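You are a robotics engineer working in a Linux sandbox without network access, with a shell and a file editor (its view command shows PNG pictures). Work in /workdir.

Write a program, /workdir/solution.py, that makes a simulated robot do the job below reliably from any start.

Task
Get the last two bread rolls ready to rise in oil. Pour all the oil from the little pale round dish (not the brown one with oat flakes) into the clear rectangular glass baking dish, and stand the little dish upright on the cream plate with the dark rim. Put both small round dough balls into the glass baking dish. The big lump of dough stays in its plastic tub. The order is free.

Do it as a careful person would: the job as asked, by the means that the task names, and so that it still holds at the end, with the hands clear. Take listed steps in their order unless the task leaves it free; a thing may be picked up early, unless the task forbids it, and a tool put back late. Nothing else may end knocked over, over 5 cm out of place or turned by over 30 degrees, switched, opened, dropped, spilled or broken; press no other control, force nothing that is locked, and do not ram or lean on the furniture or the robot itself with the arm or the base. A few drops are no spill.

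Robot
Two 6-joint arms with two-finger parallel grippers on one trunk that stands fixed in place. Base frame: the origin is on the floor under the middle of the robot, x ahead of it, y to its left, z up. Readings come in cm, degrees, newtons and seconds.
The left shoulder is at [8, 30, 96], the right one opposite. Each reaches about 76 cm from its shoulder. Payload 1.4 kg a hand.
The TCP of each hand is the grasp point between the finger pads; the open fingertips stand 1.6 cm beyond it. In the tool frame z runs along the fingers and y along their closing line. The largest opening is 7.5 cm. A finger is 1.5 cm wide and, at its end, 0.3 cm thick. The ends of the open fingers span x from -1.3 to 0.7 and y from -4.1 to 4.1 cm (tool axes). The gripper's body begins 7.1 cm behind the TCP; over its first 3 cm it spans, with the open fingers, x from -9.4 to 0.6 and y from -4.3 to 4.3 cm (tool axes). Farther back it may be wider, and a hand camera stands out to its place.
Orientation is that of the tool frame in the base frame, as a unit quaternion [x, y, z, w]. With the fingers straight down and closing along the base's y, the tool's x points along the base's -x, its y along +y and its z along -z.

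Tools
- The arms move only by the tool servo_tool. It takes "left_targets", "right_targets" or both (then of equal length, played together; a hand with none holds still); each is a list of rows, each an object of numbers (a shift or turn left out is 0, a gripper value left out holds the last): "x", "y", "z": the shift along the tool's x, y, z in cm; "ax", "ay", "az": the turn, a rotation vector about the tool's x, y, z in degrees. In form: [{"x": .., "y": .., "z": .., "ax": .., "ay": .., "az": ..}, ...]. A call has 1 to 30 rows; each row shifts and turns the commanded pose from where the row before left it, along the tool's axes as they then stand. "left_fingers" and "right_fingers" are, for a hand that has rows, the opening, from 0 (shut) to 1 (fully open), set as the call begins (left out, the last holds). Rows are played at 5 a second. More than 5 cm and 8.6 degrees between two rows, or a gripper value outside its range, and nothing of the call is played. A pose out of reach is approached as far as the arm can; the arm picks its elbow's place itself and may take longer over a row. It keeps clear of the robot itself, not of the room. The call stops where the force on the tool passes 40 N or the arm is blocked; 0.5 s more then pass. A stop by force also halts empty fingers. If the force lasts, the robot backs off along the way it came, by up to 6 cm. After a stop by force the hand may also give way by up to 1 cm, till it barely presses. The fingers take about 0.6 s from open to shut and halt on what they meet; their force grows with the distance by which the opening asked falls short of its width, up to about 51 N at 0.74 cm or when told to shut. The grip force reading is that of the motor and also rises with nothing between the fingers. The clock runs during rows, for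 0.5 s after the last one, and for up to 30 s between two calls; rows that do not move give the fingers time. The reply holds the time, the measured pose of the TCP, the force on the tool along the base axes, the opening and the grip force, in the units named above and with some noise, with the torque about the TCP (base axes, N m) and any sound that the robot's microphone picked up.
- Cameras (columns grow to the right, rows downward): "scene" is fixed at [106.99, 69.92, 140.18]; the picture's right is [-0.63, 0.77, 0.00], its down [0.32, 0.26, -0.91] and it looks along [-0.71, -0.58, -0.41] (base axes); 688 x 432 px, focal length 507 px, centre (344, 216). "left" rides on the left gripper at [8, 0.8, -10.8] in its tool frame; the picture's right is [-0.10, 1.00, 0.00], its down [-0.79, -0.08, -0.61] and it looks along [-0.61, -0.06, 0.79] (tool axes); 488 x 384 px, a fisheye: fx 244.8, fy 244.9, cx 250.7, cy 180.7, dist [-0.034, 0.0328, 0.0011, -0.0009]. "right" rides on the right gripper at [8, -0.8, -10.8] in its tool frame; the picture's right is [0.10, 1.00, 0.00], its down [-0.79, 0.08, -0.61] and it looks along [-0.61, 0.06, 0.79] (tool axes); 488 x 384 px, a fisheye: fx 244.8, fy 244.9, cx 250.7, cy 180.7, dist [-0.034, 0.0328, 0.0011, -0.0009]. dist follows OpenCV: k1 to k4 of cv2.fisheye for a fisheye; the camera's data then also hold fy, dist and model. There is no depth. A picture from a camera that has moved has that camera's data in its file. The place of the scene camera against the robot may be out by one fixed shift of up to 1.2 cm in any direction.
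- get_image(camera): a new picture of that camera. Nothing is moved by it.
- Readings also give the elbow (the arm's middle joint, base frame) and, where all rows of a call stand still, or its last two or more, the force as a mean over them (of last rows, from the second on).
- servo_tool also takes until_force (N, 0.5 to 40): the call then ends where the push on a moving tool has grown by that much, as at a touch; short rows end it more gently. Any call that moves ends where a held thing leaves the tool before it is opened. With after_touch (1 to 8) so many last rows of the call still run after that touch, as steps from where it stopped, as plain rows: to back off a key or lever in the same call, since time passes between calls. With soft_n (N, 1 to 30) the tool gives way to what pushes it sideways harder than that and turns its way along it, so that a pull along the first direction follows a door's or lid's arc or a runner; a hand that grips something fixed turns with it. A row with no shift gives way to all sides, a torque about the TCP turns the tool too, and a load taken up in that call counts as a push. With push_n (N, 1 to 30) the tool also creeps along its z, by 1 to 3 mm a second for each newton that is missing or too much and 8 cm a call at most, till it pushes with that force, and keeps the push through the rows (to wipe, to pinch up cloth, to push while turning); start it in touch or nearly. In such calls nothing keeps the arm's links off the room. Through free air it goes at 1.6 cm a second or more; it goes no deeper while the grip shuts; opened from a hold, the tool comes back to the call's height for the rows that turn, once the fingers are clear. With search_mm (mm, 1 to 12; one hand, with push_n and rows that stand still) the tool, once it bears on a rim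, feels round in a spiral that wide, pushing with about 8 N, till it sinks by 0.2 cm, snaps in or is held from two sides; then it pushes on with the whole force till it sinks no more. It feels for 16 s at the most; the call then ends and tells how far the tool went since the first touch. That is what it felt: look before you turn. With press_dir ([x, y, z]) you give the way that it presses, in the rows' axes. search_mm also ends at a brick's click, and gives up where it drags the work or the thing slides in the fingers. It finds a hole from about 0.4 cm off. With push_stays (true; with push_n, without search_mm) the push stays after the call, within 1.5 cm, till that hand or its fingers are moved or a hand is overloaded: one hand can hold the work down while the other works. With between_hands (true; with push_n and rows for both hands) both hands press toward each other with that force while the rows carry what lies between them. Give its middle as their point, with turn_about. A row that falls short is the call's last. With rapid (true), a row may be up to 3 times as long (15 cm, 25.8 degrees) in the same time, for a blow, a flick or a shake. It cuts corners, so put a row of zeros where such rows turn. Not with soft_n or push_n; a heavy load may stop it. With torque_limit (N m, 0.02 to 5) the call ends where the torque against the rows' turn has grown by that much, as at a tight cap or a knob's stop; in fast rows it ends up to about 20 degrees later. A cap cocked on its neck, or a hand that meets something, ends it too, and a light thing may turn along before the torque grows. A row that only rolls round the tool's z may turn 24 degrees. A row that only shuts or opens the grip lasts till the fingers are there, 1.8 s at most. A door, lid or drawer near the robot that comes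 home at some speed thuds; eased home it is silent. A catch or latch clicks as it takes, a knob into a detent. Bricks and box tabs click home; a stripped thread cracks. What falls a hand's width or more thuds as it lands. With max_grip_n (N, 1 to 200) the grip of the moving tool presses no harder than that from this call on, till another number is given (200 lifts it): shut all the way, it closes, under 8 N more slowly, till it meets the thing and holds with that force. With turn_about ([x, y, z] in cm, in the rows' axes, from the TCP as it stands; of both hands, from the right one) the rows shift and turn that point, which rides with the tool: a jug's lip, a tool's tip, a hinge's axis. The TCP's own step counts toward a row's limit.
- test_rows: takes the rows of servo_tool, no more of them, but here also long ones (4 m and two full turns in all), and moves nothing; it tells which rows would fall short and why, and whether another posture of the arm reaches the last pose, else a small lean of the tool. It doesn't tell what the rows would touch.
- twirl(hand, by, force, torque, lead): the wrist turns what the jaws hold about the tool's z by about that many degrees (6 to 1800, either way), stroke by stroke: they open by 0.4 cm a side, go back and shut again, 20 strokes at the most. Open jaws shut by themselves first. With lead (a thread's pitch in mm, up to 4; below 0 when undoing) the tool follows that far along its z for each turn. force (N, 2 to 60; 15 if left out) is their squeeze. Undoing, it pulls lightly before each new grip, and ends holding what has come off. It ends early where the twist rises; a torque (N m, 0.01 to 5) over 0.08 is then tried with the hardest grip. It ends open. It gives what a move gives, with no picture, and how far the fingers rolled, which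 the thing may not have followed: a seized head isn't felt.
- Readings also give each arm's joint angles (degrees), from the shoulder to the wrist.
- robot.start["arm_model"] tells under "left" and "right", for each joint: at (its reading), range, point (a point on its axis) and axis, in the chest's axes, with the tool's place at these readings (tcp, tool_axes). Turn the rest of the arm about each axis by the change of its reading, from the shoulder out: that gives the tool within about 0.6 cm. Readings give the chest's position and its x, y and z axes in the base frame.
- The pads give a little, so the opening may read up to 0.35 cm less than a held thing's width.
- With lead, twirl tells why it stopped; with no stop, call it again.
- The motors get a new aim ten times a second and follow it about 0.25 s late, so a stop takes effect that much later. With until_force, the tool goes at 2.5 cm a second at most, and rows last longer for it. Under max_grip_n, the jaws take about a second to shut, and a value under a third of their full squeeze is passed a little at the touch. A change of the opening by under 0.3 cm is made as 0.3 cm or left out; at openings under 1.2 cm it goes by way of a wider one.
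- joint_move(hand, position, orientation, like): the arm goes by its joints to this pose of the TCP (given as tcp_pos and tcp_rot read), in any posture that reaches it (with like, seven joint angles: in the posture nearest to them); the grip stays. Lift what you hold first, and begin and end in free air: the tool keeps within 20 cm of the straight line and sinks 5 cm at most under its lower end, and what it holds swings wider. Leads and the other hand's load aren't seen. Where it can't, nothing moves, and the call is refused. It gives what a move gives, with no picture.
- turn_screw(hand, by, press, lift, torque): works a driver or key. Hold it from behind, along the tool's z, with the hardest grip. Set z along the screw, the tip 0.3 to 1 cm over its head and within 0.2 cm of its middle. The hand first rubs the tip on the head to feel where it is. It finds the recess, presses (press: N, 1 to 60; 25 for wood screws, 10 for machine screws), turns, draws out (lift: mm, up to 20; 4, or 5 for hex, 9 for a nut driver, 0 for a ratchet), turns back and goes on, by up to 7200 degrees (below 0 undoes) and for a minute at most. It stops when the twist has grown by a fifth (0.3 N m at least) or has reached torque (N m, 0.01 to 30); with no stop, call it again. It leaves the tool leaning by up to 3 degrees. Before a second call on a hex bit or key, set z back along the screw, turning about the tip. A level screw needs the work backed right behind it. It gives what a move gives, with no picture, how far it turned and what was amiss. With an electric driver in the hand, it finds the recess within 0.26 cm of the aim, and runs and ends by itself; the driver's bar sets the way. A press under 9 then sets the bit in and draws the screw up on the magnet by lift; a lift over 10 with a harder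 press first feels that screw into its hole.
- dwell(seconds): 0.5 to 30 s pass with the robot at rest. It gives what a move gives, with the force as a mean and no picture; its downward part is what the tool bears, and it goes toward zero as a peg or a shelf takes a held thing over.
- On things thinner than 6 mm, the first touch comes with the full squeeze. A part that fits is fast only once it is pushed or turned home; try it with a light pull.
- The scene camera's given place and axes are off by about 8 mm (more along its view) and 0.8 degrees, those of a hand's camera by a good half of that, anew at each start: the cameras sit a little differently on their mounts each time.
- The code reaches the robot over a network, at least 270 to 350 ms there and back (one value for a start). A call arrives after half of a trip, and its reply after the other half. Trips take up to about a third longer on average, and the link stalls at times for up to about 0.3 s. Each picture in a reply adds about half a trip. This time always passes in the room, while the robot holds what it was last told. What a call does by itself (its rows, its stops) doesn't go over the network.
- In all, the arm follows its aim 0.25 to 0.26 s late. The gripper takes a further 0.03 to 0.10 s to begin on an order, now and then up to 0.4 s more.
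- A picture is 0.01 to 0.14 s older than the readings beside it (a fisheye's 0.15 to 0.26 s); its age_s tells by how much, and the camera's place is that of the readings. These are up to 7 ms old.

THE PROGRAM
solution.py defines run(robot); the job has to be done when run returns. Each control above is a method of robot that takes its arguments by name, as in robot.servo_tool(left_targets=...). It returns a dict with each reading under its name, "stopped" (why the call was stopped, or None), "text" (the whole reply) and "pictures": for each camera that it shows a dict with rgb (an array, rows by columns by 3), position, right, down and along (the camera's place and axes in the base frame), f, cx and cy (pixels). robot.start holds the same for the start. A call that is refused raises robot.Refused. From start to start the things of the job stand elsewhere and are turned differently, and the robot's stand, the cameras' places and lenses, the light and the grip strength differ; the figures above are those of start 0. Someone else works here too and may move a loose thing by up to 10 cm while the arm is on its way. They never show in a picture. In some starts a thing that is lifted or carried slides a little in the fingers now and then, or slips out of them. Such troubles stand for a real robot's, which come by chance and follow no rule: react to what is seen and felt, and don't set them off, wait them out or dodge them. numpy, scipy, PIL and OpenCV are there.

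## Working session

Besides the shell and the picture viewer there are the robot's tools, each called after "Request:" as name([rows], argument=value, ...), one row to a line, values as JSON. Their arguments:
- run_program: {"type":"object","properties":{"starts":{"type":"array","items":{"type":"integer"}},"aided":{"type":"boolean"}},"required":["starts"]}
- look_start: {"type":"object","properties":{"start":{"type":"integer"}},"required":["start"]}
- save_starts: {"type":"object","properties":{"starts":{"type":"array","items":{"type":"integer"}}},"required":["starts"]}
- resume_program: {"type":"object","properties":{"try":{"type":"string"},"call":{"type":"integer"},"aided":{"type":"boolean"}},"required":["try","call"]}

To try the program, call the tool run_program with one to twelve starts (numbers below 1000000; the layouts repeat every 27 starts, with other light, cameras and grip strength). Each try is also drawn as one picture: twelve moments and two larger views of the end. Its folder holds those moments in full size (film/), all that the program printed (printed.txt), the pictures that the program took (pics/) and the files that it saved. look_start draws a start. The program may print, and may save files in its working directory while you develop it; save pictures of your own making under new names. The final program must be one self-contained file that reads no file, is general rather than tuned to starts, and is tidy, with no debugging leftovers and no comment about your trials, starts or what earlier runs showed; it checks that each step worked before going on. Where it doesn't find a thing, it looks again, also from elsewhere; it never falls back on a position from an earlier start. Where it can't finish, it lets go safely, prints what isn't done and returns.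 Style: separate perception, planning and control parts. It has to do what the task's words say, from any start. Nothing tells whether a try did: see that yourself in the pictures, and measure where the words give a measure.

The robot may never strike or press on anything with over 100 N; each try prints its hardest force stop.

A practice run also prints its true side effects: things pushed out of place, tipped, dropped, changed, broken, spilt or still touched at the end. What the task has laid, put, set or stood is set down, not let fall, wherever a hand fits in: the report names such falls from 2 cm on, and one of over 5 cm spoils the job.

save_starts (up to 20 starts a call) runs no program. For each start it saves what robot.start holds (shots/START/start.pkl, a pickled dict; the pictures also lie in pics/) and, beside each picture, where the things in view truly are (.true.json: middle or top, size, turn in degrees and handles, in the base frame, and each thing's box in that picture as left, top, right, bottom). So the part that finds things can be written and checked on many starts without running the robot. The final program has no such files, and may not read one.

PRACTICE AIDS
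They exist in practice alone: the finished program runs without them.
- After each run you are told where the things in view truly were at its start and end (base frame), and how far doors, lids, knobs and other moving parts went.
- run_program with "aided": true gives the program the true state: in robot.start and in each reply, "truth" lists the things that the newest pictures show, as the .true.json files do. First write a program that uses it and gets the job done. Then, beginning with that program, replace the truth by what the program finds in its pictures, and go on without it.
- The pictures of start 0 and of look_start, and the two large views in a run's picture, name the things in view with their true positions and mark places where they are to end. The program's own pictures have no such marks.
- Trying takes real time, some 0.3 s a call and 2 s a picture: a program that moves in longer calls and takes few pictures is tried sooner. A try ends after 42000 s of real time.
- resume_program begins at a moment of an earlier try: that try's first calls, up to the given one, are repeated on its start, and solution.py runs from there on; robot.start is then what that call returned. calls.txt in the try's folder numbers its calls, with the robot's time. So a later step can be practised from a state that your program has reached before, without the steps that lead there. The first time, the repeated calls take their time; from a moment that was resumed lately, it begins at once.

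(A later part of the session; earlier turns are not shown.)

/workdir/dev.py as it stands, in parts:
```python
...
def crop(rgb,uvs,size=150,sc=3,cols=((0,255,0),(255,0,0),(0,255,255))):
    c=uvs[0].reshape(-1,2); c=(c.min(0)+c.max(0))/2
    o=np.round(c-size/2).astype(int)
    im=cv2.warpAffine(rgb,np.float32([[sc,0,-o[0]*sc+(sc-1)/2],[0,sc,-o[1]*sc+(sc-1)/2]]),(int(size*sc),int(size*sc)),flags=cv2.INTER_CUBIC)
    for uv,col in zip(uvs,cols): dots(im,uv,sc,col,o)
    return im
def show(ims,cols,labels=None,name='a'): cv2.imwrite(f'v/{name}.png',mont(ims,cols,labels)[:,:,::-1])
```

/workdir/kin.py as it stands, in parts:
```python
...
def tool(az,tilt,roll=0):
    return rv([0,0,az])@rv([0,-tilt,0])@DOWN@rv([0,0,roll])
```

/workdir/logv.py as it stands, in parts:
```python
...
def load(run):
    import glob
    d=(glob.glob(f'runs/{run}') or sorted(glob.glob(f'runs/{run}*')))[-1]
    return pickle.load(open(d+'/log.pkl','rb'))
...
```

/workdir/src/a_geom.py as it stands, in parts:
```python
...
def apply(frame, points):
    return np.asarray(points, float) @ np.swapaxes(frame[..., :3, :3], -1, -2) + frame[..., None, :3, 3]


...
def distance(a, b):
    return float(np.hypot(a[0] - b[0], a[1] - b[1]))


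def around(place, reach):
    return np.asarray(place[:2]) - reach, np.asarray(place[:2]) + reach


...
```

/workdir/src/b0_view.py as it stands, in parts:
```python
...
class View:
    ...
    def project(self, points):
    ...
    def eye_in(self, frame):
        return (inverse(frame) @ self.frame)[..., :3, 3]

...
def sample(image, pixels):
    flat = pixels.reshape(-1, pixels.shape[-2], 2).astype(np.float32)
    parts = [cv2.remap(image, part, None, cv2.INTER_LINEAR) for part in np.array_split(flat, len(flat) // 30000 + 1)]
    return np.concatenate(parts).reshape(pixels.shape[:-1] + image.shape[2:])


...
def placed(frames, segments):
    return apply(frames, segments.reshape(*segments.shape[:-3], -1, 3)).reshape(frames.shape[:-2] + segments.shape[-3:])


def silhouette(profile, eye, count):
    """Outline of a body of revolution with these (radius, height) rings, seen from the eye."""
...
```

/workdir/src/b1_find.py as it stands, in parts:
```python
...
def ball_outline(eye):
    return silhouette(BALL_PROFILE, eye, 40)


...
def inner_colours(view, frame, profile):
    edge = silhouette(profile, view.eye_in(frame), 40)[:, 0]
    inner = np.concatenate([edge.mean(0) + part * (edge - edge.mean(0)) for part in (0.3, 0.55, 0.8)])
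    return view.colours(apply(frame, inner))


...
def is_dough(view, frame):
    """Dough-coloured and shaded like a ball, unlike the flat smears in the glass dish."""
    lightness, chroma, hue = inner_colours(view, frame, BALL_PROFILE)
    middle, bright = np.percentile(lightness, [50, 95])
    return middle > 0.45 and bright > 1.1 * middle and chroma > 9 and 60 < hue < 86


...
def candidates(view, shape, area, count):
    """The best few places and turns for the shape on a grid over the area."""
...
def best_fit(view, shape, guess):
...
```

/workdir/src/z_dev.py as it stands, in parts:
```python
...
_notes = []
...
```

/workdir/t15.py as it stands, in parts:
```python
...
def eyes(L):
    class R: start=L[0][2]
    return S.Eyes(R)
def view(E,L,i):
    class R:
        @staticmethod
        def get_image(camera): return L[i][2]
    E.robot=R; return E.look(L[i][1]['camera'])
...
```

```bash
cd /workdir && cat src/e_job.py src/z_dev.py
```

```text
# ============================================ The job =============================================

LOOKOUTS = [(42, -10), (46, 42), (48, 16), (64, -12), (64, 42), (66, 14), (46, -30), (52, 56)]
GLASS_LOOKOUTS = [(54, 20), (54, 6), (54, 34), (64, 20), (44, 20)]
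# The bowl's wall curves, so the opening tells how deep the fingers sit on it.
WIDEST_PINCH, SURE_PINCH, SLIPPING_PINCH, EMPTY_PINCH = 1.4, 0.93, 0.8, 0.08
DOUGH_FORCE, DOUGH_NARROWEST = 1.0, 2.4


@dataclass
class Hold:
    """A thing in the fingers: who holds it, how, and where it stood, in that arm's readings."""
    arm: Arm
    shape: Shape
    origin: np.ndarray
    in_tool: np.ndarray
    tilt_error: np.ndarray = field(default_factory=pose)

    @property
    def height_error(self):
        return self.origin[2, 3] - WORKTOP - self.shape.height

    @property
    def in_bowl(self):
        """The tool's read pose in the frame of the bowl, when that is truly level."""
        return inverse(self.in_tool @ self.tilt_error)


class Job:
    """The steps of the job, each of which checks its own result."""

    def __init__(self, robot):
        self.arms = [Arm(robot, hand) for hand in HANDS]
        self.eyes, self.world, self.hold = Eyes(robot), World(), None
        self.poured, self.bowl_on_plate, self.regrips = False, False, 0
        self.balls_in_glass, self.ball_astray, self.ball_tries = 0, False, 0

    # Finding things

    def use(self, arm):
        for other in self.arms:
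            if other is not arm:
                other.park()
        return arm

    def look_down_on(self, target, **stand_off):
        arm = self.use(min(self.arms, key=lambda arm: distance(arm.kinematics.base, target)))
        arm.travel(viewpoint(arm.kinematics, target, **stand_off), opening=FULL_OPENING, max_grip_n=200.0)
        return self.eyes.look(arm.hand)

    def search(self, shape):
        """Looks closely wherever the scene camera suspects the thing, then all over the worktop."""
        def wanted(seen):
            return in_work_area(seen.place) and not (shape is BALL and self.world.in_glass(seen.place))

        hints = [seen.place for seen in detect(self.eyes.look("scene"), shape, WORK_AREA, 8) if wanted(seen)]
        for target in sorted(hints[:2], key=lambda place: place[0] * (shape is BALL)) + LOOKOUTS:
            view = self.look_down_on(target)
            found = list(filter(wanted, detect(view, shape, around(target, 16), 5)))
            if found:
                seen = likeliest(found, target, 0.02)
                if shape is not BALL:
                    self.eyes.anchor(shape, seen, view)
                return seen.place
        raise NotFound(f"no {shape.name} was found")

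    def spot(self, view, shape, place):
        """Finds the thing again from close by, where it was or up to a hand's length from there."""
        found = (detect(view, shape, around(place, 4), 3) or detect(view, shape, around(place, 13), 5)
                 or detect(view, shape, around(place, 2), 2, FAINT_MATCH))
        return likeliest(found, place, 0.05)

    def find_glass(self):
        """Looks with the scene camera, again with both arms out of the way, and last with a hand."""
        found = detect(self.eyes.look("scene"), GLASS, WORK_AREA, 8)
        if not found:
            self.use(None)
            found = detect(self.eyes.look("scene"), GLASS, WORK_AREA, 8)
        for target in GLASS_LOOKOUTS:
            found = found or detect(self.look_down_on(target, back=20.0, height=27.0), GLASS, around(target, 16))
        if not found:
            raise NotFound("no glass dish was found")
        return likeliest(found, np.mean(WORK_AREA, 0), 0.003).place

    def glance(self):
        """Follows the glass dish and the plate with the scene camera; tells whether either has moved."""
        view, world, moved = self.eyes.look("scene"), self.world, False
        for name, shape, least_shift in (("glass", GLASS, 1.5), ("plate", PLATE, 3.0)):
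            old = getattr(world, name)
            if old is None:
                continue
            found = detect(view, shape, around(old, 1), 1, FAINT_MATCH) + detect(view, shape, around(old, 14), 3)
            seen = likeliest(found, old, 0.01)
            if seen is not None and seen.match > GOOD_MATCH:
                turned = abs((old[2] - seen.place[2] + 90) % 180 - 90)
                changed = distance(old, seen.place) > least_shift or turned > 6
                moved |= changed
                if changed or shape is GLASS:
                    setattr(world, name, seen.place)
        return moved

    def take_stock(self):
        """Brings the places of the glass dish, the plate and the loose balls up to date."""
        world = self.world
        if world.glass is None:
            world.glass = self.find_glass()
        else:
            self.glance()
        balls = detect(self.eyes.look("scene"), BALL, WORK_AREA, 8, CLEAR_MATCH)
        world.loose_balls = [seen.place for seen in balls if not world.in_glass(seen.place)]

    # The oil

    def do_oil(self):
        world = self.world
        if self.hold is None:
            world.plate = self.search(PLATE)
            world.bowl = self.search(BOWL)
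            self.take_stock()
            if self.poured and distance(world.bowl, world.plate) < PLATE_RADIUS and self.check_bowl():
                return
            self.pick_bowl()
        if not self.poured:
            self.pour()
        self.stand_bowl_on_plate()
        if not self.check_bowl():
            raise Mishap("the oil dish is not seen standing empty on the plate")

    def choose_pinch(self):
        options = list(itertools.product(self.arms, (-1, 1), PINCH_LEANS))
        ratings = [rate_oil_job(arm.kinematics, self.world, bowl_pinch(side, lean), not self.poured)
                   + 0.1 * (side == arm.side) - 0.25 * lean for arm, side, lean in options]
        note('ratings', {'%s%+d/%d' % (arm.hand[0], side, lean): round(float(value) + 11.25, 1) for (arm, side, lean), value in zip(options, ratings)})  # DEBUG
        if max(ratings) == -np.inf:
            raise Mishap("no hand can get at the oil dish")
        arm, side, lean = options[np.argmax(ratings)]
        return arm, bowl_pinch(side, lean)

    def hover_over_bowl(self):
        """Brings a hand over the bowl's wall; gives the arm, its pinch, the bowl's axes, and its pose as read."""
        world = self.world
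        for _ in range(4):
            (arm, pinch), planned = self.choose_pinch(), world.bowl
            level = spin(plan_bowl_pick(arm.kinematics, world, pinch)[0])
            hover = pose([*planned[:2], WORKTOP + BOWL_HEIGHT], level) @ shifted(pinch, 6.0 * up_the_wall(side_of(pinch)))
            self.use(arm).travel(hover, opening=PINCH_OPENING, max_grip_n=200.0)
            view = self.eyes.look(arm.hand)
            seen = self.spot(view, BOWL, planned)
            if seen is None:
                break
            world.bowl = seen.place
            self.eyes.anchor(BOWL, seen, view)
            if not self.glance() and distance(planned, world.bowl) < 2.5:
                return arm, pinch, level, seen.to_readings @ pose([*world.bowl[:2], WORKTOP + BOWL_HEIGHT], level)
        raise Mishap("the oil dish is not where it was")

    def lower_onto_wall(self, arm, pinch, bowl):
        """Takes the open fingers down astride the wall by sight; gives the bowl's pose as last seen."""
        for height in (3.0, 0.0):
            arm.settle(bowl @ shifted(pinch, height * up_the_wall(side_of(pinch))))
            view = self.eyes.look(arm.hand)
            in_tool, match = fit_bowl_in_hand(view, inverse(view.tool) @ bowl, False)
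            standing = view.tool @ in_tool
            if match < 0.4 or gap(bowl, standing)[0] > 0.8 + 0.3 * height:
                if height > 0 and not self.world.in_glass(self.world.bowl):
                    raise Mishap("the oil dish has moved")
                standing = bowl
            bowl = pose(standing[:3, 3], bowl[:3, :3])
        arm.settle(bowl @ pinch, tries=2)
        return standing

    def pick_bowl(self):
        """Pinches the wall nearly down to the floor, anew if the grip is poor, and lifts the bowl level."""
        arm, pinch, level, bowl = self.hover_over_bowl()
        self.bowl_on_plate = False
        for tries_left in (2, 1, 0):
            standing = self.lower_onto_wall(arm, pinch, bowl)
            bowl[:3, 3] = standing[:3, 3]
            self.hold = Hold(arm, BOWL, standing, inverse(arm.pose) @ standing, pose(axes=standing[:3, :3].T @ level))
            arm.grip(0.0, rows=4)
            if SURE_PINCH < arm.opening < WIDEST_PINCH or not tries_left:
                break
            pinch = shifted(pinch, (0.3 if arm.opening > SURE_PINCH else -0.25) * up_the_wall(side_of(pinch)))
            arm.grip(PINCH_OPENING, rows=2)
            self.hold = None
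        self.watch_bowl()
        for lift in (2.0, CARRY_LIFT):
            arm.settle(pose(bowl[:3, 3] + lift * UP, level) @ self.hold.in_bowl, 0.8, 2)
            self.watch_bowl()
            if arm.opening < SLIPPING_PINCH and self.regrips < 3:
                self.regrips += 1
                self.give_up_hold("the oil dish has slid down in the fingers")

    def watch_bowl(self, view=None):
        """Measures how the bowl now sits in the fingers; tells whether it has slid."""
        hold = self.hold
        if hold.arm.opening < EMPTY_PINCH:
            self.hold = None
            raise Mishap("the oil dish is not in the fingers")
        in_tool, match = fit_bowl_in_hand(view or self.eyes.look(hold.arm.hand), hold.in_tool, True)
        slid = match > 0.4 and any(gap(in_tool, hold.in_tool) > (0.5, 3.0))
        if slid:
            hold.in_tool = in_tool
        return slid

    def pour(self):
        hold, arm = self.hold, self.hold.arm
        self.glance()
        for _ in range(5):
            option, room = plan_pour(arm.kinematics, self.world.glass, hold.in_bowl)
            note('pour', option, room)  # DEBUG
            if room < 3:
                self.give_up_hold(f"the {arm.hand} hand cannot reach the glass dish")
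            path = shifted(pour_poses(option, np.linspace(0, POUR_TILT, 57), hold.in_bowl), hold.height_error * UP)
            arm.travel(path[0], path[0][2, 3], speed=10.0, turn_speed=25.0)
            if not self.watch_bowl() | self.glance():
                break
        else:
            raise Mishap("the oil dish or the glass dish keeps shifting")
        arm.play(list(path[1:]))
        arm.wait(3.0)
        self.watch_bowl()
        self.poured = (arm.pose @ hold.in_tool)[2, 2] < np.cos(np.radians(POUR_TILT - 17))
        arm.play(list(path[np.round(28 * (1 + np.cos(np.linspace(0, np.pi, 27)[1:]))).astype(int)]))
        if not self.poured:
            raise Mishap("the oil dish was not tipped far enough")

    def stand_bowl_on_plate(self):
        hold, arm, world = self.hold, self.hold.arm, self.world
        self.watch_bowl()
        self.glance()
        for _ in range(5):
            planned = world.plate
            bowl, room = plan_bowl_place(arm.kinematics, world, hold.in_bowl)
            if room < LEAST_ROOM:
                self.give_up_hold(f"the {arm.hand} hand cannot reach the plate")
            goal = shifted(bowl @ hold.in_bowl, hold.height_error * UP)
            arm.travel(shifted(goal, CARRY_LIFT * UP), goal[2, 3] + CARRY_LIFT)
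            if self.glance():
                continue
            arm.move(shifted(goal, 4.0 * UP), speed=8.0)
            view = self.eyes.look(arm.hand)
            seen = self.spot(view, PLATE, planned)
            if seen is not None:
                world.plate = seen.place
            if not self.watch_bowl(view) | self.glance() and distance(planned, world.plate) < 2.5:
                break
        else:
            raise Mishap("the plate does not stay where it is")
        if seen is not None:
            goal = seen.to_readings @ shifted(bowl, [*(world.plate - planned)[:2], 0]) @ inverse(hold.in_tool)
        self.set_down(goal)
        world.bowl = world.plate

    def check_bowl(self):
        """Whether the bowl is seen to stand upright and empty on the floor of the plate."""
        world = self.world
        for back in (11.0, 4.0):
            view = self.look_down_on(world.plate, back=back)
            plates, bowls = (detect(view, shape, around(world.plate, 13), 4) for shape in (PLATE, BOWL))
            if plates and bowls and bowls[0].match > CLEAR_MATCH:
                world.plate, world.bowl = plates[0].place, bowls[0].place
                self.bowl_on_plate = distance(plates[0].frame[:, 3], bowls[0].frame[:, 3]) < 4.0
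                self.poured = not has_oil(view, bowls[0].frame)
                break
        return self.poured and self.bowl_on_plate

    # The dough

    def do_balls(self):
        while True:
            if self.hold is None:
                self.take_stock()
                if self.ball_astray:
                    self.count_balls()
                if self.balls_in_glass >= 2 and not self.world.loose_balls:
                    return
                self.pick_ball(self.search(BALL))
            self.lay_ball_in_glass()

    def count_balls(self):
        """Looks into the glass dish for a ball that was lost from sight and does not lie outside it."""
        world = self.world
        missing = 2 - len(world.loose_balls)
        for back in (9.0, 2.0):
            if self.balls_in_glass < missing:
                view = self.look_down_on(world.glass, back=back, height=22.0)
                found = [seen for seen in detect(view, BALL, around(world.glass, 17), 8) if world.in_glass(seen.place)]
                for seen in found[:missing]:
                    world.add_laid_ball(seen.place)
                self.balls_in_glass = max(self.balls_in_glass, len(found[:missing]))
        self.ball_astray = self.balls_in_glass < missing

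    def choose_ball_grip(self, ball):
        """The arm and its pose in the ball's frame, judged from one picture of ball and dishes."""
        world = self.world
        found = detect(self.eyes.look("scene"), BALL, around(ball, 4), 2)
        place = found[0].place if found and distance(found[0].place, ball) < 4 else ball
        world.loose_balls = [other for other in world.loose_balls if distance(other, place) > 4]
        for arm in sorted(self.arms, key=lambda arm: distance(arm.kinematics.base, ball)):
            grip, room = plan_ball_pick(arm.kinematics, world, place, ball - place, self.ball_tries)
            if room > -0.5:
                return arm, grip
        raise Mishap("no hand can get at the dough ball")

    def hover_over_ball(self, ball):
        """Brings an open hand over the ball; gives the arm, its pose in the ball's frame, and the sighting."""
        for _ in range(4):
            arm, grip = self.choose_ball_grip(ball)
            hover = shifted(grip, [*ball[:2], WORKTOP + BALL_MIDDLE + 8.5])
            self.use(arm).travel(hover, opening=BALL_OPENING, max_grip_n=200.0)
            seen = self.spot(self.eyes.look(arm.hand), BALL, ball)
            if seen is None or self.world.in_glass(seen.place):
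                break
            planned, ball = ball, seen.place
            if not self.glance() and distance(planned, ball) < 3:
                return arm, grip, seen
        raise Mishap("the dough ball is not where it was")

    def spot_ball(self, arm, place, least_match=FAINT_MATCH):
        """The ball, if the hand's camera sees it about where it is expected."""
        found = detect(self.eyes.look(arm.hand), BALL, around(place, 4), 3, least_match)
        return likeliest([seen for seen in found if distance(seen.place, place) < 4.2], place, 0.05)

    def lower_round_ball(self, arm, grip, seen):
        """Takes the open fingers down to the worktop on both sides of the ball, anew if they miss it."""
        arm.settle(shifted(grip, seen.frame[:3, 3] + 4.5 * UP), 0.5, 2, 10.0)
        near = self.spot_ball(arm, seen.place)
        if near is None or distance(near.place, seen.place) > 2.5:
            raise Mishap("the dough ball has moved")
        for _ in range(3):
            arm.touch_down(shifted(grip, near.frame[:3, 3]))
            near = self.spot_ball(arm, seen.place, CLEAR_MATCH) or near
            miss = near.frame[:3, 3] + grip[:3, 3] - arm.pose[:3, 3]
            note('miss', miss)  # DEBUG
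            if np.hypot(*miss[:2]) < 1.3 and miss[2] > -2.1:
                return
            arm.move(shifted(arm.aim, 4.0 * UP), shifted(grip, near.frame[:3, 3] + 4.5 * UP), speed=8.0)
        raise Mishap("the fingers did not get down round the dough ball")

    def pick_ball(self, ball):
        self.ball_tries += 1
        arm, grip, seen = self.hover_over_ball(ball)
        self.lower_round_ball(arm, grip, seen)
        self.hold = Hold(arm, BALL, arm.pose @ inverse(grip), inverse(grip))
        arm.grip(DOUGH_NARROWEST, DOUGH_FORCE)
        arm.let_grip_settle()
        arm.move(shifted(arm.aim, 2.0 * UP), speed=3.0)
        arm.let_grip_settle()

    def lay_ball_in_glass(self):
        hold, arm, world = self.hold, self.hold.arm, self.world
        for _ in range(4):
            self.watch_ball()
            goal, room = plan_ball_place(arm.kinematics, world, hold.in_tool)
            if room < LEAST_ROOM:
                self.give_up_hold(f"the {arm.hand} hand finds no room in the glass dish")
            goal = shifted(goal, hold.height_error * UP)
            arm.travel(shifted(goal, 8.0 * UP), goal[2, 3] + 8.0, speed=12.0)
            if not self.glance():
                break
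        else:
            raise Mishap("the glass dish does not stay where it is")
        self.watch_ball()
        arm.settle(shifted(goal, 0.3 * UP), 0.5, 2, 7.0)
        self.watch_ball()
        place = (goal @ hold.in_tool)[:3, 3]
        world.add_laid_ball(place)
        self.ball_astray = True
        self.release()
        if self.spot_ball(arm, place) is not None:
            self.balls_in_glass, self.ball_astray, self.ball_tries = self.balls_in_glass + 1, False, 0

    def watch_ball(self):
        """Fingers that have run to their stop and show no dough are empty; they open so as to carry nothing off."""
        arm = self.hold.arm
        if arm.opening < DOUGH_NARROWEST + 0.2 and not dough_in_fingers(self.eyes.look(arm.hand)):
            self.hold, self.ball_astray = None, True
            arm.grip(RELEASE_OPENING, rows=2)
            raise Mishap("the dough ball has slipped out")

    # Letting go and starting afresh

    def release(self):
        hold, arm = self.hold, self.hold.arm
        arm.grip(PINCH_OPENING if hold.shape is BOWL else RELEASE_OPENING, rows=2)
        self.hold, away = None, UP
        if hold.shape is BOWL:
            away = (arm.pose @ hold.in_tool)[:3, :3] @ up_the_wall(side_of(hold.in_bowl))
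        arm.move(shifted(arm.aim, 4.0 * away), shifted(arm.aim, 4.0 * away + 3.0 * UP), speed=8.0)

    def set_down(self, goal):
        self.hold.arm.touch_down(goal)
        self.release()

    def put_back(self):
        arm, goal = self.hold.arm, self.hold.origin @ inverse(self.hold.in_tool)
        if distance(arm.pose[:, 3], goal[:, 3]) > 2.5:
            arm.travel(shifted(goal, 3.0 * UP), goal[2, 3] + CARRY_LIFT, speed=10.0, turn_speed=25.0)
        self.set_down(goal)

    def give_up_hold(self, reason):
        self.put_back()
        raise Mishap(reason)

    def recover(self):
        """Checks that a held thing is still there, or takes the empty hands out of the way."""
        if self.hold is None:
            for arm in self.arms:
                arm.park()
        else:
            self.hold.arm.wait(0.5)
            self.watch_bowl() if self.hold.shape is BOWL else self.watch_ball()

    def attempt(self, step, patience):
        """Repeats the step till it works or the patience is used up; a fruitless search costs more of it."""
        while patience > 0:
            try:
                self.recover()
                return step()
            except (Mishap, self.eyes.robot.Refused) as trouble:
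                print(f"{trouble}; looking again")
                note('MISHAP', trouble)  # DEBUG
                patience -= 4 if isinstance(trouble, NotFound) else 1

    def let_go(self):
        if self.hold is not None:
            self.put_back()
        self.recover()

    def left_to_do(self):
        states = {"the oil is not poured into the glass dish": self.poured,
                  "the oil dish does not stand on the plate": self.bowl_on_plate,
                  f"only {self.balls_in_glass} of the 2 dough balls are seen in the glass dish": self.balls_in_glass >= 2}
        return [text for text, done in states.items() if not done]


def run(robot):
    job = Job(robot)
    for step, patience in ((job.do_oil, 8), (job.do_balls, 12)):
        job.attempt(step, patience)
        job.attempt(job.let_go, 3)
    for text in job.left_to_do():
        print("Not done:", text)


import pickle as _pk, sys as _sys, time as _time, traceback as _tb
np.set_printoptions(precision=2, suppress=True, linewidth=250)
_notes = []
def note(*a): _notes.append(' '.join(str(x) for x in a))
class _Rec:
    def __init__(s, r):
        s._r = r; s.start = r.start; s.Refused = r.Refused; s.log = [('start', {}, r.start)]; s.T = None
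    def __getattr__(s, n):
        f = getattr(s._r, n)
        def g(*a, **k):
            o = f(*a, **k)
            st = [x.name for x in _tb.extract_stack()[:-1] if x.name not in ('run', '_run', 'attempt', 'look', 'play', 'move', '<module>')][-3:]
            s.log.append((n, dict(k, _a=a, tag='.'.join(st[-2:]), stack=st), o))
            if n == 'get_image':
                t = ['%s %s%s' % (t['name'][:5], t['centre'], ' tilt %s' % t['tilt'] if t.get('tilt') and t['name'] != 'dough ball' else '') for t in o.get('truth') or [] if t['name'] in ('oil dish', 'side plate', 'glass baking dish', 'dough ball')]
                note('PIC #%d' % (len(s.log) - 1), k['camera'], '.'.join(st), '|'.join(sorted(t)))
            return o
        return g
_run = run
def run(robot):
    robot = _Rec(robot); t0 = _time.process_time()
    try:
        _run(robot)
    except Exception:
        note(_tb.format_exc()); raise
    finally:
        note('cpu %.0f' % (_time.process_time() - t0))
        _pk.dump(robot.log, open('log.pkl', 'wb')); open('dbg.txt', 'w').write('\n'.join(_notes) + '\n')
```

```bash
cd /workdir && cat t15.py; echo ------; cat t17.py; ls runs | tail -30; grep -n "PIC #105" -A3 runs/041_52001/dbg.txt | cut -c1-300
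```

```text
from dev import *
import solution as S, multiprocessing as mp
def eyes(L):
    class R: start=L[0][2]
    return S.Eyes(R)
def view(E,L,i):
    class R:
        @staticmethod
        def get_image(camera): return L[i][2]
    E.robot=R; return E.look(L[i][1]['camera'])
def job(d):
    L=pickle.load(open(d+'/log.pkl','rb')); E=eyes(L); out=[]
    for i,(n,k,o) in enumerate(L):
        if n=='get_image' and k['camera']!='scene' and k['tag'].endswith('pick_ball') and 'touch_down' in L[i-1][1]['tag']:
            v=view(E,L,i); t=v.tool[:3,3]
            f=S.detect(v,S.BALL,S.around(t,4),3)
            tilt=np.degrees(np.arccos(-v.tool[2,2]))
            if not f: out.append('%s none'%d[5:]); continue
            s=S.likeliest(f,t,0.05); h=np.degrees(np.arctan2(v.tool[1,1],v.tool[0,1]))-90
            out.append('%s #%d tilt %.0f z %.1f m %.2f off %s in tool %s size %s'%(d[5:],i,tilt,t[2],s.match,S.spin(-h)@(s.frame[:3,3]-t),(S.inverse(v.tool)@s.frame)[:3,3],np.linalg.svd(s.frame[:3,:3])[1]))
    return out
if __name__=='__main__':
    with mp.Pool(2) as p:
        for o in p.imap(job,sorted(sum((glob.glob(f'runs/{a}*') for a in sys.argv[1:]),[]))): print('\n'.join(o))
------
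from t15 import *
ims=[];lab=[]
for r,ii in (('41015',(67,71,77,97)),('688880',(70,77)),('41016',(128,)),('41020',(97,92,90,131))):
    L=pickle.load(open('runs/036_start%s/log.pkl'%r,'rb')); E=eyes(L)
    for i in ii:
        while L[i][0]!='get_image': i-=1
        v=view(E,L,i); S._notes.clear()
        c=v.tool[:3,3] if v.tool is not None and r not in('41020','41016') else (55.6,10.1) if r=='41016' else (46,38)
        g=S.candidates(v,S.BALL,S.around(c,5),3); ss=sorted([S.best_fit(v,S.BALL,x) for x in g],key=lambda s:-s.match)
        s=ss[0]; uv=v.project(S.placed(s.frame,(S.squeezed_ball_outline if abs(s.frame[0,1])>0.012 else S.ball_outline)(v.eye_in(s.frame))))
        ims.append(crop(v.rgb,[uv],130,3)); lab.append('%s %d %.2f %s'%(r,i,s.match,S.is_dough(v,s.frame)))
        l,ch,h=S.inner_colours(v,s.frame,S.BALL_PROFILE); print(lab[-1],np.percentile(l,[50,95]),ch,h,s.frame[:3,3])
show(ims,4,lab)
039_start366781
039_start41012
039_start41013
039_start41014
039_start41015
039_start41016
039_start41017
039_start41018
039_start41020
039_start41021
040_start41012
040_start41015
040_start41016
040_start41017
040_start41019
040_start41021
040_start41022
040_start688880
041_start52001
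041_start52002
041_start52003
041_start52004
041_start52005
041_start52006
041_start52007
041_start52008
041_start52009
041_start52010
041_start52011
041_start52012grep: runs/041_52001/dbg.txt: No such file or directory
```

```bash
cd /workdir && grep -n "PIC #105" -B3 -A5 runs/041_start52001/dbg.txt | cut -c1-300; grep -n "PIC #116" -A3 runs/039_start41015/dbg.txt | cut -c1-300
cat > t22.py <<'E'
from t15 import *
ims=[];lab=[]
for r,ii in (('041_start52001',(105,)),('039_start41015',(116,))):
    L=pickle.load(open('runs/%s/log.pkl'%r,'rb')); E=eyes(L)
    for i in ii:
        v=view(E,L,i); S._notes.clear()
        c=v.tool[:3,3]
        g=S.candidates(v,S.BALL,S.around(c,8),3); ss=sorted([S.best_fit(v,S.BALL,x) for x in g],key=lambda s:-s.match)
        s=ss[0]; uv=v.project(S.placed(s.frame,(S.squeezed_ball_outline if abs(s.frame[0,1])>0.012 else S.ball_outline)(v.eye_in(s.frame))))
        ims.append(crop(v.rgb,[uv],130,3)); lab.append('%s %d %.2f %s'%(r,i,s.match,S.is_dough(v,s.frame)))
        l,ch,h=S.inner_colours(v,s.frame,S.BALL_PROFILE); print(lab[-1],np.percentile(l,[5,50,95]),ch,h,s.frame[:3,3])
show(ims,2,lab)
E
python t22.py
```

```text
195-detect plate scene [('0.86*', [62.0, -0.5, 0.0]), ('0.86', [62.0, -0.5, 0.0]), ('0.86', [62.0, -0.5, 0.0])]
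196-  left t=221.3 aim [60.79 46.29 95.85] lag [-0.03 -0.07 -0.81] [-0.   1.1  0.2] open 6.80 F [9.9, 4.2, 3.3] 
197-  left t=222.6 aim [60.73 46.2  96.93] lag [-0.04 -0.13 -1.07] [-0.1  1.2  0. ] open 6.80 F [0.2, 0.5, -0.5] 
198:PIC #105 left pick_ball.lower_round_ball.spot_ball 
199-detect dough ball hand [('0.58c', [60.3, 46.1, 0.0]), ('0.58c', [60.4, 46.1, 0.0]), ('0.58c', [60.4, 46.1, 0.0])]
200-MISHAP the dough ball has moved
201-  left t=228.4 aim [ 28.  46. 112.] lag [ 0.23  0.01 -0.27] [-0.4  0.1 -0.2] open 6.80 F [0.8, -0.1, 0.6] 
202-PIC #107 scene do_balls.take_stock.glance 
203-detect glass dish scene [('0.73*', [53.5, 23.8, 2.2])]
228:PIC #116 left _p.pick_ball.hover_over_ball 
229-detect dough ball hand [('0.48c', [61.0, 45.7, 0.0]), ('0.48c', [61.0, 45.7, 0.0]), ('0.29c', [56.8, 43.3, 0.0])]
230-detect dough ball hand [('0.48c', [61.0, 45.7, 0.0]), ('0.48c', [61.0, 45.7, 0.0]), ('0.46c', [63.7, 36.7, 0.0]), ('0.46c', [63.7, 36.8, 0.0])]
231-detect dough ball hand [('0.48c', [61.0, 45.7, 0.0]), ('0.48c', [61.0, 45.7, 0.0])]
041_start52001 105 0.58 False [0.68 0.78 0.85] 26.237 72.19743 [60.43 46.09 91.64]
039_start41015 116 0.48 False [0.54 0.69 0.75] 25.32232 78.945404 [60.95 45.77 90.34]
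```

View /workdir/v/a.png

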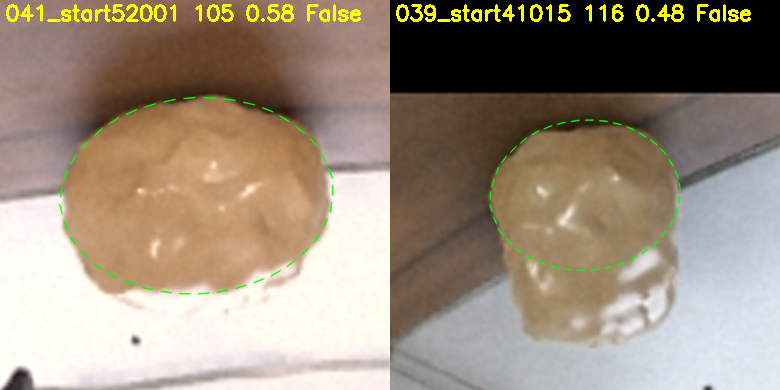

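```bash
cd /workdir && cat > t23.py <<'E'
from t15 import *
def job(d):
    L=pickle.load(open(d+'/log.pkl','rb')); E=eyes(L); out=[]
    for i,(n,k,o) in enumerate(L):
        if n=='get_image' and k['camera']!='scene' and ('count_balls' in k['stack'] or k['tag']=='lay_ball_in_glass.spot_ball' or 'hover_over_ball' in k['stack']):
            v=view(E,L,i); t=v.tool[:3,3]
            reach=17 if 'count_balls' in k['stack'] else 9
            ss=[S.best_fit(v,S.BALL,x) for x in S.candidates(v,S.BALL,S.around(t+ (np.array([6,0,0]) if reach==17 else 0),reach),6)]
            done=[]
            for s in sorted(ss,key=lambda s:-s.match):
                if s.match<0.37 or any(S.distance(s.place,p)<3 for p in done): continue
                done.append(s.place)
                l,ch,h=S.inner_colours(v,s.frame,S.BALL_PROFILE); m,b=np.percentile(l,[50,95])
                if m>0.45 and ch>9 and 60<h<86:
                    uv=v.project(S.placed(s.frame,S.ball_outline(v.eye_in(s.frame))))
                    out.append((d[5:].replace('start',''),i,s.match,m,b/m,ch,h,crop(v.rgb,[uv],80,2)))
    return out
if __name__=='__main__':
    with mp.Pool(2) as p: R=sum(p.map(job,sorted(sum((glob.glob(f'runs/{a}*') for a in sys.argv[1:]),[]))),[])
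    pickle.dump(R,open('v/t23.pkl','wb'))
    R=sorted([r for r in R if r[4]<1.13],key=lambda r:r[5])
    for r in R: print('%s #%d m %.2f L %.2f ratio %.3f ch %.1f h %.0f'%r[:7])
    show([r[7] for r in R],8,['%.2f %.0f %.2f'%(r[4],r[5],r[2]) for r in R])
E
time python t23.py 040 041
```

```text
041_52006 #121 m 0.50 L 0.90 ratio 1.060 ch 9.1 h 80
041_52009 #89 m 0.43 L 0.63 ratio 1.070 ch 9.9 h 66
041_52011 #135 m 0.46 L 0.57 ratio 1.125 ch 9.9 h 64
041_52003 #92 m 0.43 L 0.85 ratio 1.036 ch 10.0 h 80
041_52002 #113 m 0.40 L 0.92 ratio 1.049 ch 10.0 h 85
041_52008 #118 m 0.47 L 0.56 ratio 1.087 ch 12.5 h 62
041_52007 #88 m 0.43 L 0.54 ratio 1.048 ch 14.3 h 71
041_52002 #85 m 0.40 L 0.68 ratio 1.091 ch 14.7 h 82
040_688880 #52 m 0.39 L 0.63 ratio 1.056 ch 15.3 h 65
041_52012 #123 m 0.53 L 0.79 ratio 1.028 ch 16.3 h 75
040_41019 #47 m 0.39 L 0.54 ratio 1.080 ch 17.6 h 66
041_52010 #115 m 0.49 L 0.82 ratio 1.094 ch 18.5 h 76
040_41015 #79 m 0.38 L 0.46 ratio 1.118 ch 19.5 h 68
041_52004 #70 m 0.77 L 0.73 ratio 1.099 ch 19.6 h 77
041_52006 #91 m 0.40 L 0.77 ratio 1.044 ch 19.6 h 76
041_52012 #123 m 0.50 L 0.83 ratio 1.113 ch 19.6 h 75
041_52008 #118 m 0.43 L 0.76 ratio 1.044 ch 19.8 h 75
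041_52005 #125 m 0.42 L 0.69 ratio 1.074 ch 20.5 h 81
041_52003 #127 m 0.52 L 0.69 ratio 1.061 ch 20.5 h 76
041_52001 #101 m 0.37 L 0.59 ratio 1.085 ch 20.7 h 61
040_41015 #20 m 0.81 L 0.75 ratio 1.101 ch 20.7 h 78
040_41015 #47 m 0.42 L 0.48 ratio 1.117 ch 20.8 h 67
041_52004 #99 m 0.44 L 0.46 ratio 1.114 ch 20.8 h 68
040_688880 #108 m 0.63 L 0.74 ratio 1.115 ch 21.0 h 76
041_52009 #120 m 0.44 L 0.62 ratio 1.117 ch 21.2 h 74
041_52003 #69 m 0.66 L 0.66 ratio 1.108 ch 21.3 h 73
041_52012 #92 m 0.44 L 0.69 ratio 1.037 ch 21.6 h 76
040_688880 #202 m 0.63 L 0.74 ratio 1.130 ch 21.7 h 76
041_52007 #67 m 0.72 L 0.70 ratio 1.114 ch 21.8 h 74
040_688880 #19 m 0.77 L 0.76 ratio 1.112 ch 22.0 h 77
040_688880 #183 m 0.64 L 0.74 ratio 1.107 ch 22.4 h 76
040_688880 #71 m 0.65 L 0.74 ratio 1.118 ch 22.6 h 76
040_688880 #221 m 0.60 L 0.74 ratio 1.110 ch 22.8 h 77
040_688880 #127 m 0.64 L 0.74 ratio 1.120 ch 22.8 h 77
040_688880 #146 m 0.63 L 0.74 ratio 1.107 ch 23.0 h 77
040_688880 #52 m 0.61 L 0.74 ratio 1.109 ch 23.1 h 77
040_41012 #72 m 0.43 L 0.77 ratio 1.029 ch 23.6 h 78
040_41019 #77 m 0.56 L 0.88 ratio 1.127 ch 23.9 h 79
real	0m32.042s
user	0m59.597s
sys	0m1.759s
```

View /workdir/v/a.png

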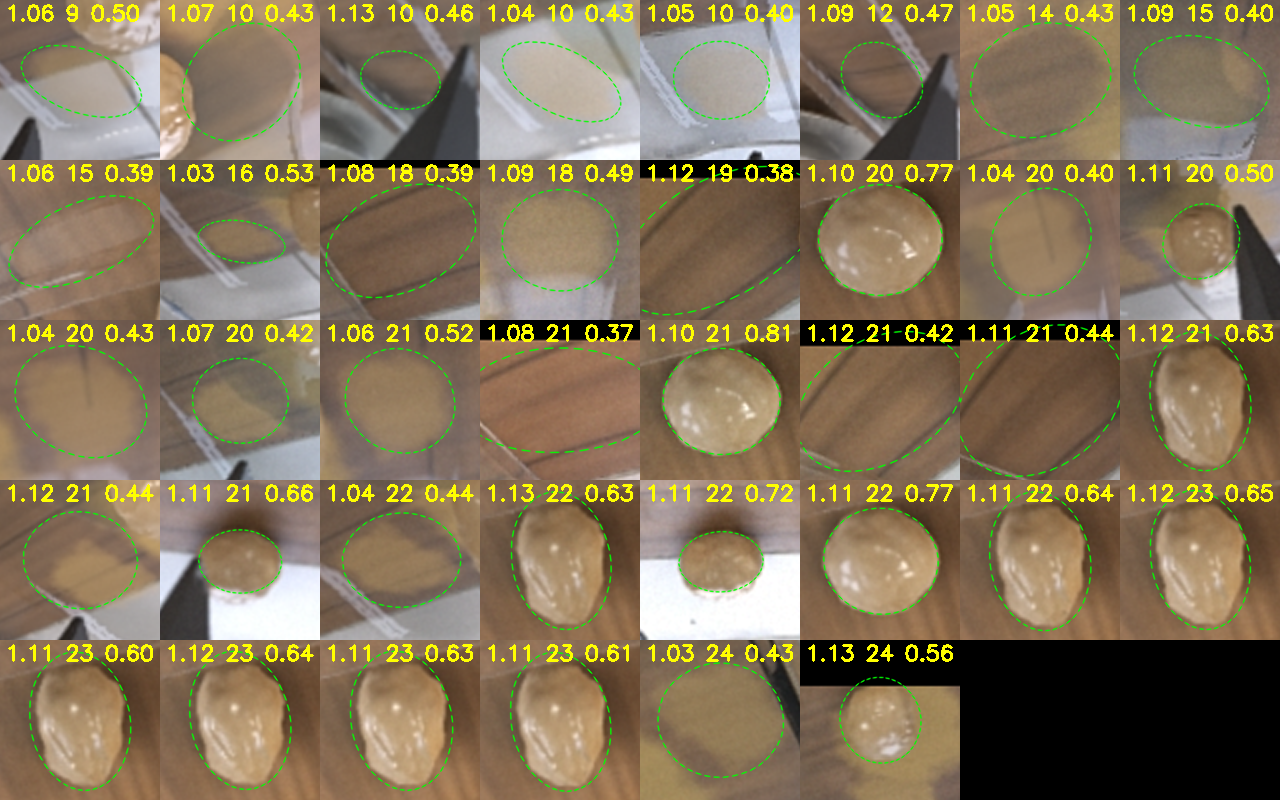

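```bash
cd /workdir && cat > t23.py <<'E'
from t15 import *
import cv2
def feats(v,fr):
    edge=S.silhouette(S.BALL_PROFILE,v.eye_in(fr),40)[:,0]
    inner=np.concatenate([edge.mean(0)+p*(edge-edge.mean(0)) for p in np.linspace(0.05,0.75,12)])
    px=v.project(S.apply(fr,inner)); Lc=np.ascontiguousarray(v.lab[...,0])
    l=S.sample(Lc,px); hp=S.sample(cv2.GaussianBlur(Lc,None,0.7)-cv2.GaussianBlur(Lc,None,2.5),px)
    m=np.median(l)
    return np.percentile(l,99)/m, np.percentile(hp,99)/m, hp.std()/m
def job(d):
    L=pickle.load(open(d+'/log.pkl','rb')); E=eyes(L); out=[]
    for i,(n,k,o) in enumerate(L):
        if n!='get_image': continue
        st=k['stack']; scene=k['camera']=='scene'
        if (not scene and ('count_balls' in st or 'spot_ball' in st or 'hover_over_ball' in st)) or (scene and st[-1]=='take_stock'):
            v=view(E,L,i)
            if scene: area=S.WORK_AREA
            else:
                t=v.tool[:3,3]; reach=17 if 'count_balls' in st else 9
                area=S.around(t+ (np.array([6,0,0]) if reach==17 else 0),reach)
            ss=[S.best_fit(v,S.BALL,x) for x in S.candidates(v,S.BALL,area,8 if scene else 6)]
            done=[]
            for s in sorted(ss,key=lambda s:-s.match):
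                if s.match<(0.45 if scene else 0.37) or any(S.distance(s.place,p)<3 for p in done): continue
                done.append(s.place)
                l,ch,h=S.inner_colours(v,s.frame,S.BALL_PROFILE); m,b=np.percentile(l,[50,95])
                if m>0.45 and ch>9 and 60<h<86:
                    uv=v.project(S.placed(s.frame,S.ball_outline(v.eye_in(s.frame))))
                    out.append((d[5:].replace('start',''),i,s.match,m,b/m,ch,h,crop(v.rgb,[uv],60,2) if not scene else crop(v.rgb,[uv],40,3),scene,*feats(v,s.frame)))
    return out
if __name__=='__main__':
    with mp.Pool(2) as p: R=sum(p.map(job,sorted(sum((glob.glob(f'runs/{a}*') for a in sys.argv[1:]),[]))),[])
    pickle.dump(R,open('v/t23.pkl','wb')); print(len(R))
E
time python t23.py 036 039 040 041
cat > t24.py <<'E'
from t15 import *
R=pickle.load(open('v/t23.pkl','rb')); scene=sys.argv[1]=='s'; k=int(sys.argv[2]); a=int(sys.argv[3])
R=sorted([r for r in R if r[8]==scene],key=lambda r:r[k]); print(len(R)); R=R[a:a+108]
show([r[7] for r in R],12,['%.3f %.2f'%(r[k],r[2]) for r in R])
E
python t24.py h 10 0
```

```text
725
312
real	2m51.347s
user	5m0.448s
sys	0m7.192s
```

View /workdir/v/a.png

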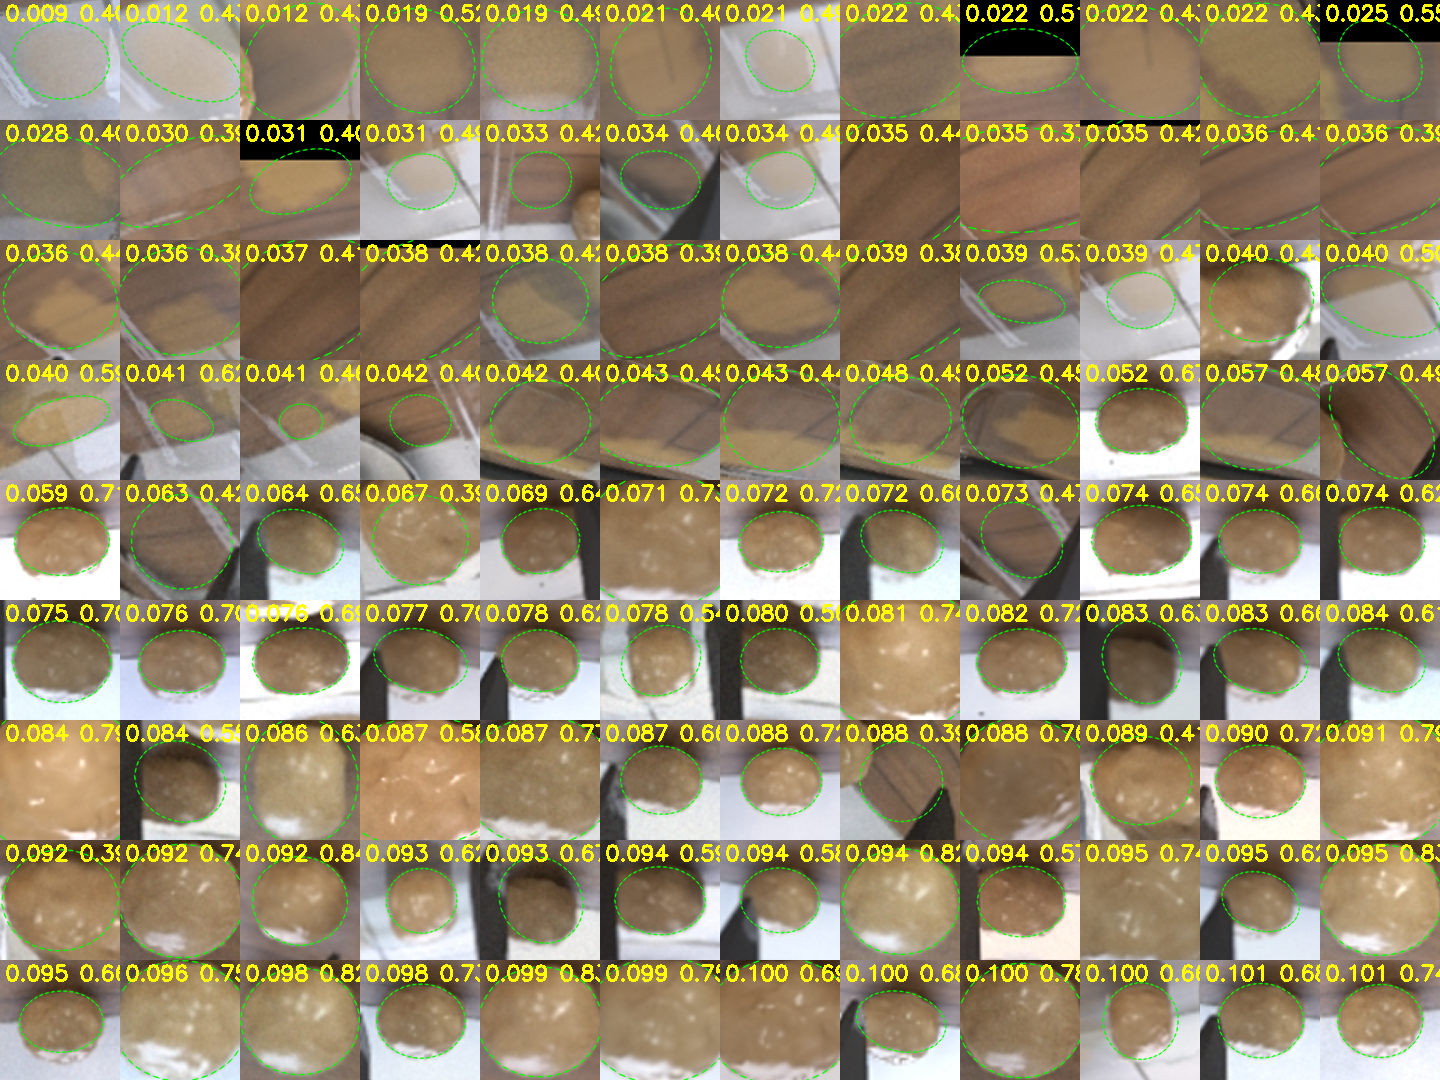

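```bash
cd /workdir && python t24.py s 10 0; python - <<'E'
import pickle,numpy as np
R=pickle.load(open('/workdir/v/t23.pkl','rb'))
for sc in (False,True):
    A=np.array([(r[2],r[4],r[10]) for r in R if r[8]==sc])
    print(sc,len(A),'old pass',(A[:,1]>1.1).sum(),'new pass',(A[:,2]>0.05).sum(),'old only',((A[:,1]>1.1)&(A[:,2]<=0.05)).sum(),'new only',((A[:,1]<=1.1)&(A[:,2]>0.05)).sum())
    print(A[(A[:,1]>1.1)&(A[:,2]<=0.05)].round(3).tolist()); print(A[(A[:,1]<=1.1)&(A[:,2]>0.05)].round(3).tolist())
E
```

```text
413
False 312 old pass 274 new pass 268 old only 13 new only 7
[[0.449, 1.26, 0.048], [0.423, 1.109, 0.038], [0.425, 1.117, 0.035], [0.396, 1.272, 0.042], [0.383, 1.118, 0.039], [0.448, 1.327, 0.043], [0.44, 1.114, 0.035], [0.44, 1.278, 0.043], [0.415, 1.113, 0.037], [0.385, 1.151, 0.036], [0.425, 1.106, 0.04], [0.44, 1.117, 0.036], [0.457, 1.125, 0.034]]
[[0.79, 1.097, 0.131], [0.391, 1.082, 0.088], [0.484, 1.097, 0.165], [0.769, 1.099, 0.149], [0.39, 1.08, 0.067], [0.468, 1.087, 0.073], [0.712, 1.08, 0.059]]
True 413 old pass 320 new pass 370 old only 0 new only 50
[]
[[0.466, 1.035, 0.103], [0.486, 1.045, 0.069], [0.52, 1.041, 0.062], [0.567, 1.051, 0.067], [0.522, 1.042, 0.072], [0.488, 1.028, 0.123], [0.495, 1.031, 0.052], [0.467, 1.028, 0.054], [0.459, 1.069, 0.05], [0.542, 1.043, 0.061], [0.549, 1.032, 0.061], [0.593, 1.038, 0.062], [0.49, 1.05, 0.072], [0.547, 1.045, 0.067], [0.599, 1.086, 0.056], [0.567, 1.034, 0.068], [0.585, 1.047, 0.066], [0.509, 1.025, 0.112], [0.492, 1.029, 0.061], [0.466, 1.085, 0.054], [0.55, 1.029, 0.067], [0.455, 1.08, 0.054], [0.472, 1.086, 0.05], [0.456, 1.03, 0.065], [0.515, 1.032, 0.069], [0.483, 1.034, 0.061], [0.523, 1.022, 0.073], [0.478, 1.075, 0.05], [0.475, 1.084, 0.058], [0.534, 1.026, 0.071], [0.485, 1.094, 0.055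], [0.555, 1.03, 0.068], [0.532, 1.032, 0.072], [0.483, 1.072, 0.053], [0.47, 1.037, 0.063], [0.508, 1.064, 0.127], [0.492, 1.038, 0.166], [0.5, 1.033, 0.167], [0.468, 1.072, 0.125], [0.5, 1.031, 0.171], [0.501, 1.035, 0.163], [0.471, 1.064, 0.133], [0.488, 1.035, 0.151], [0.494, 1.029, 0.145], [0.516, 1.031, 0.148], [0.468, 1.043, 0.052], [0.575, 1.044, 0.142], [0.629, 1.022, 0.055], [0.593, 1.019, 0.053], [0.463, 1.029, 0.079]]
```

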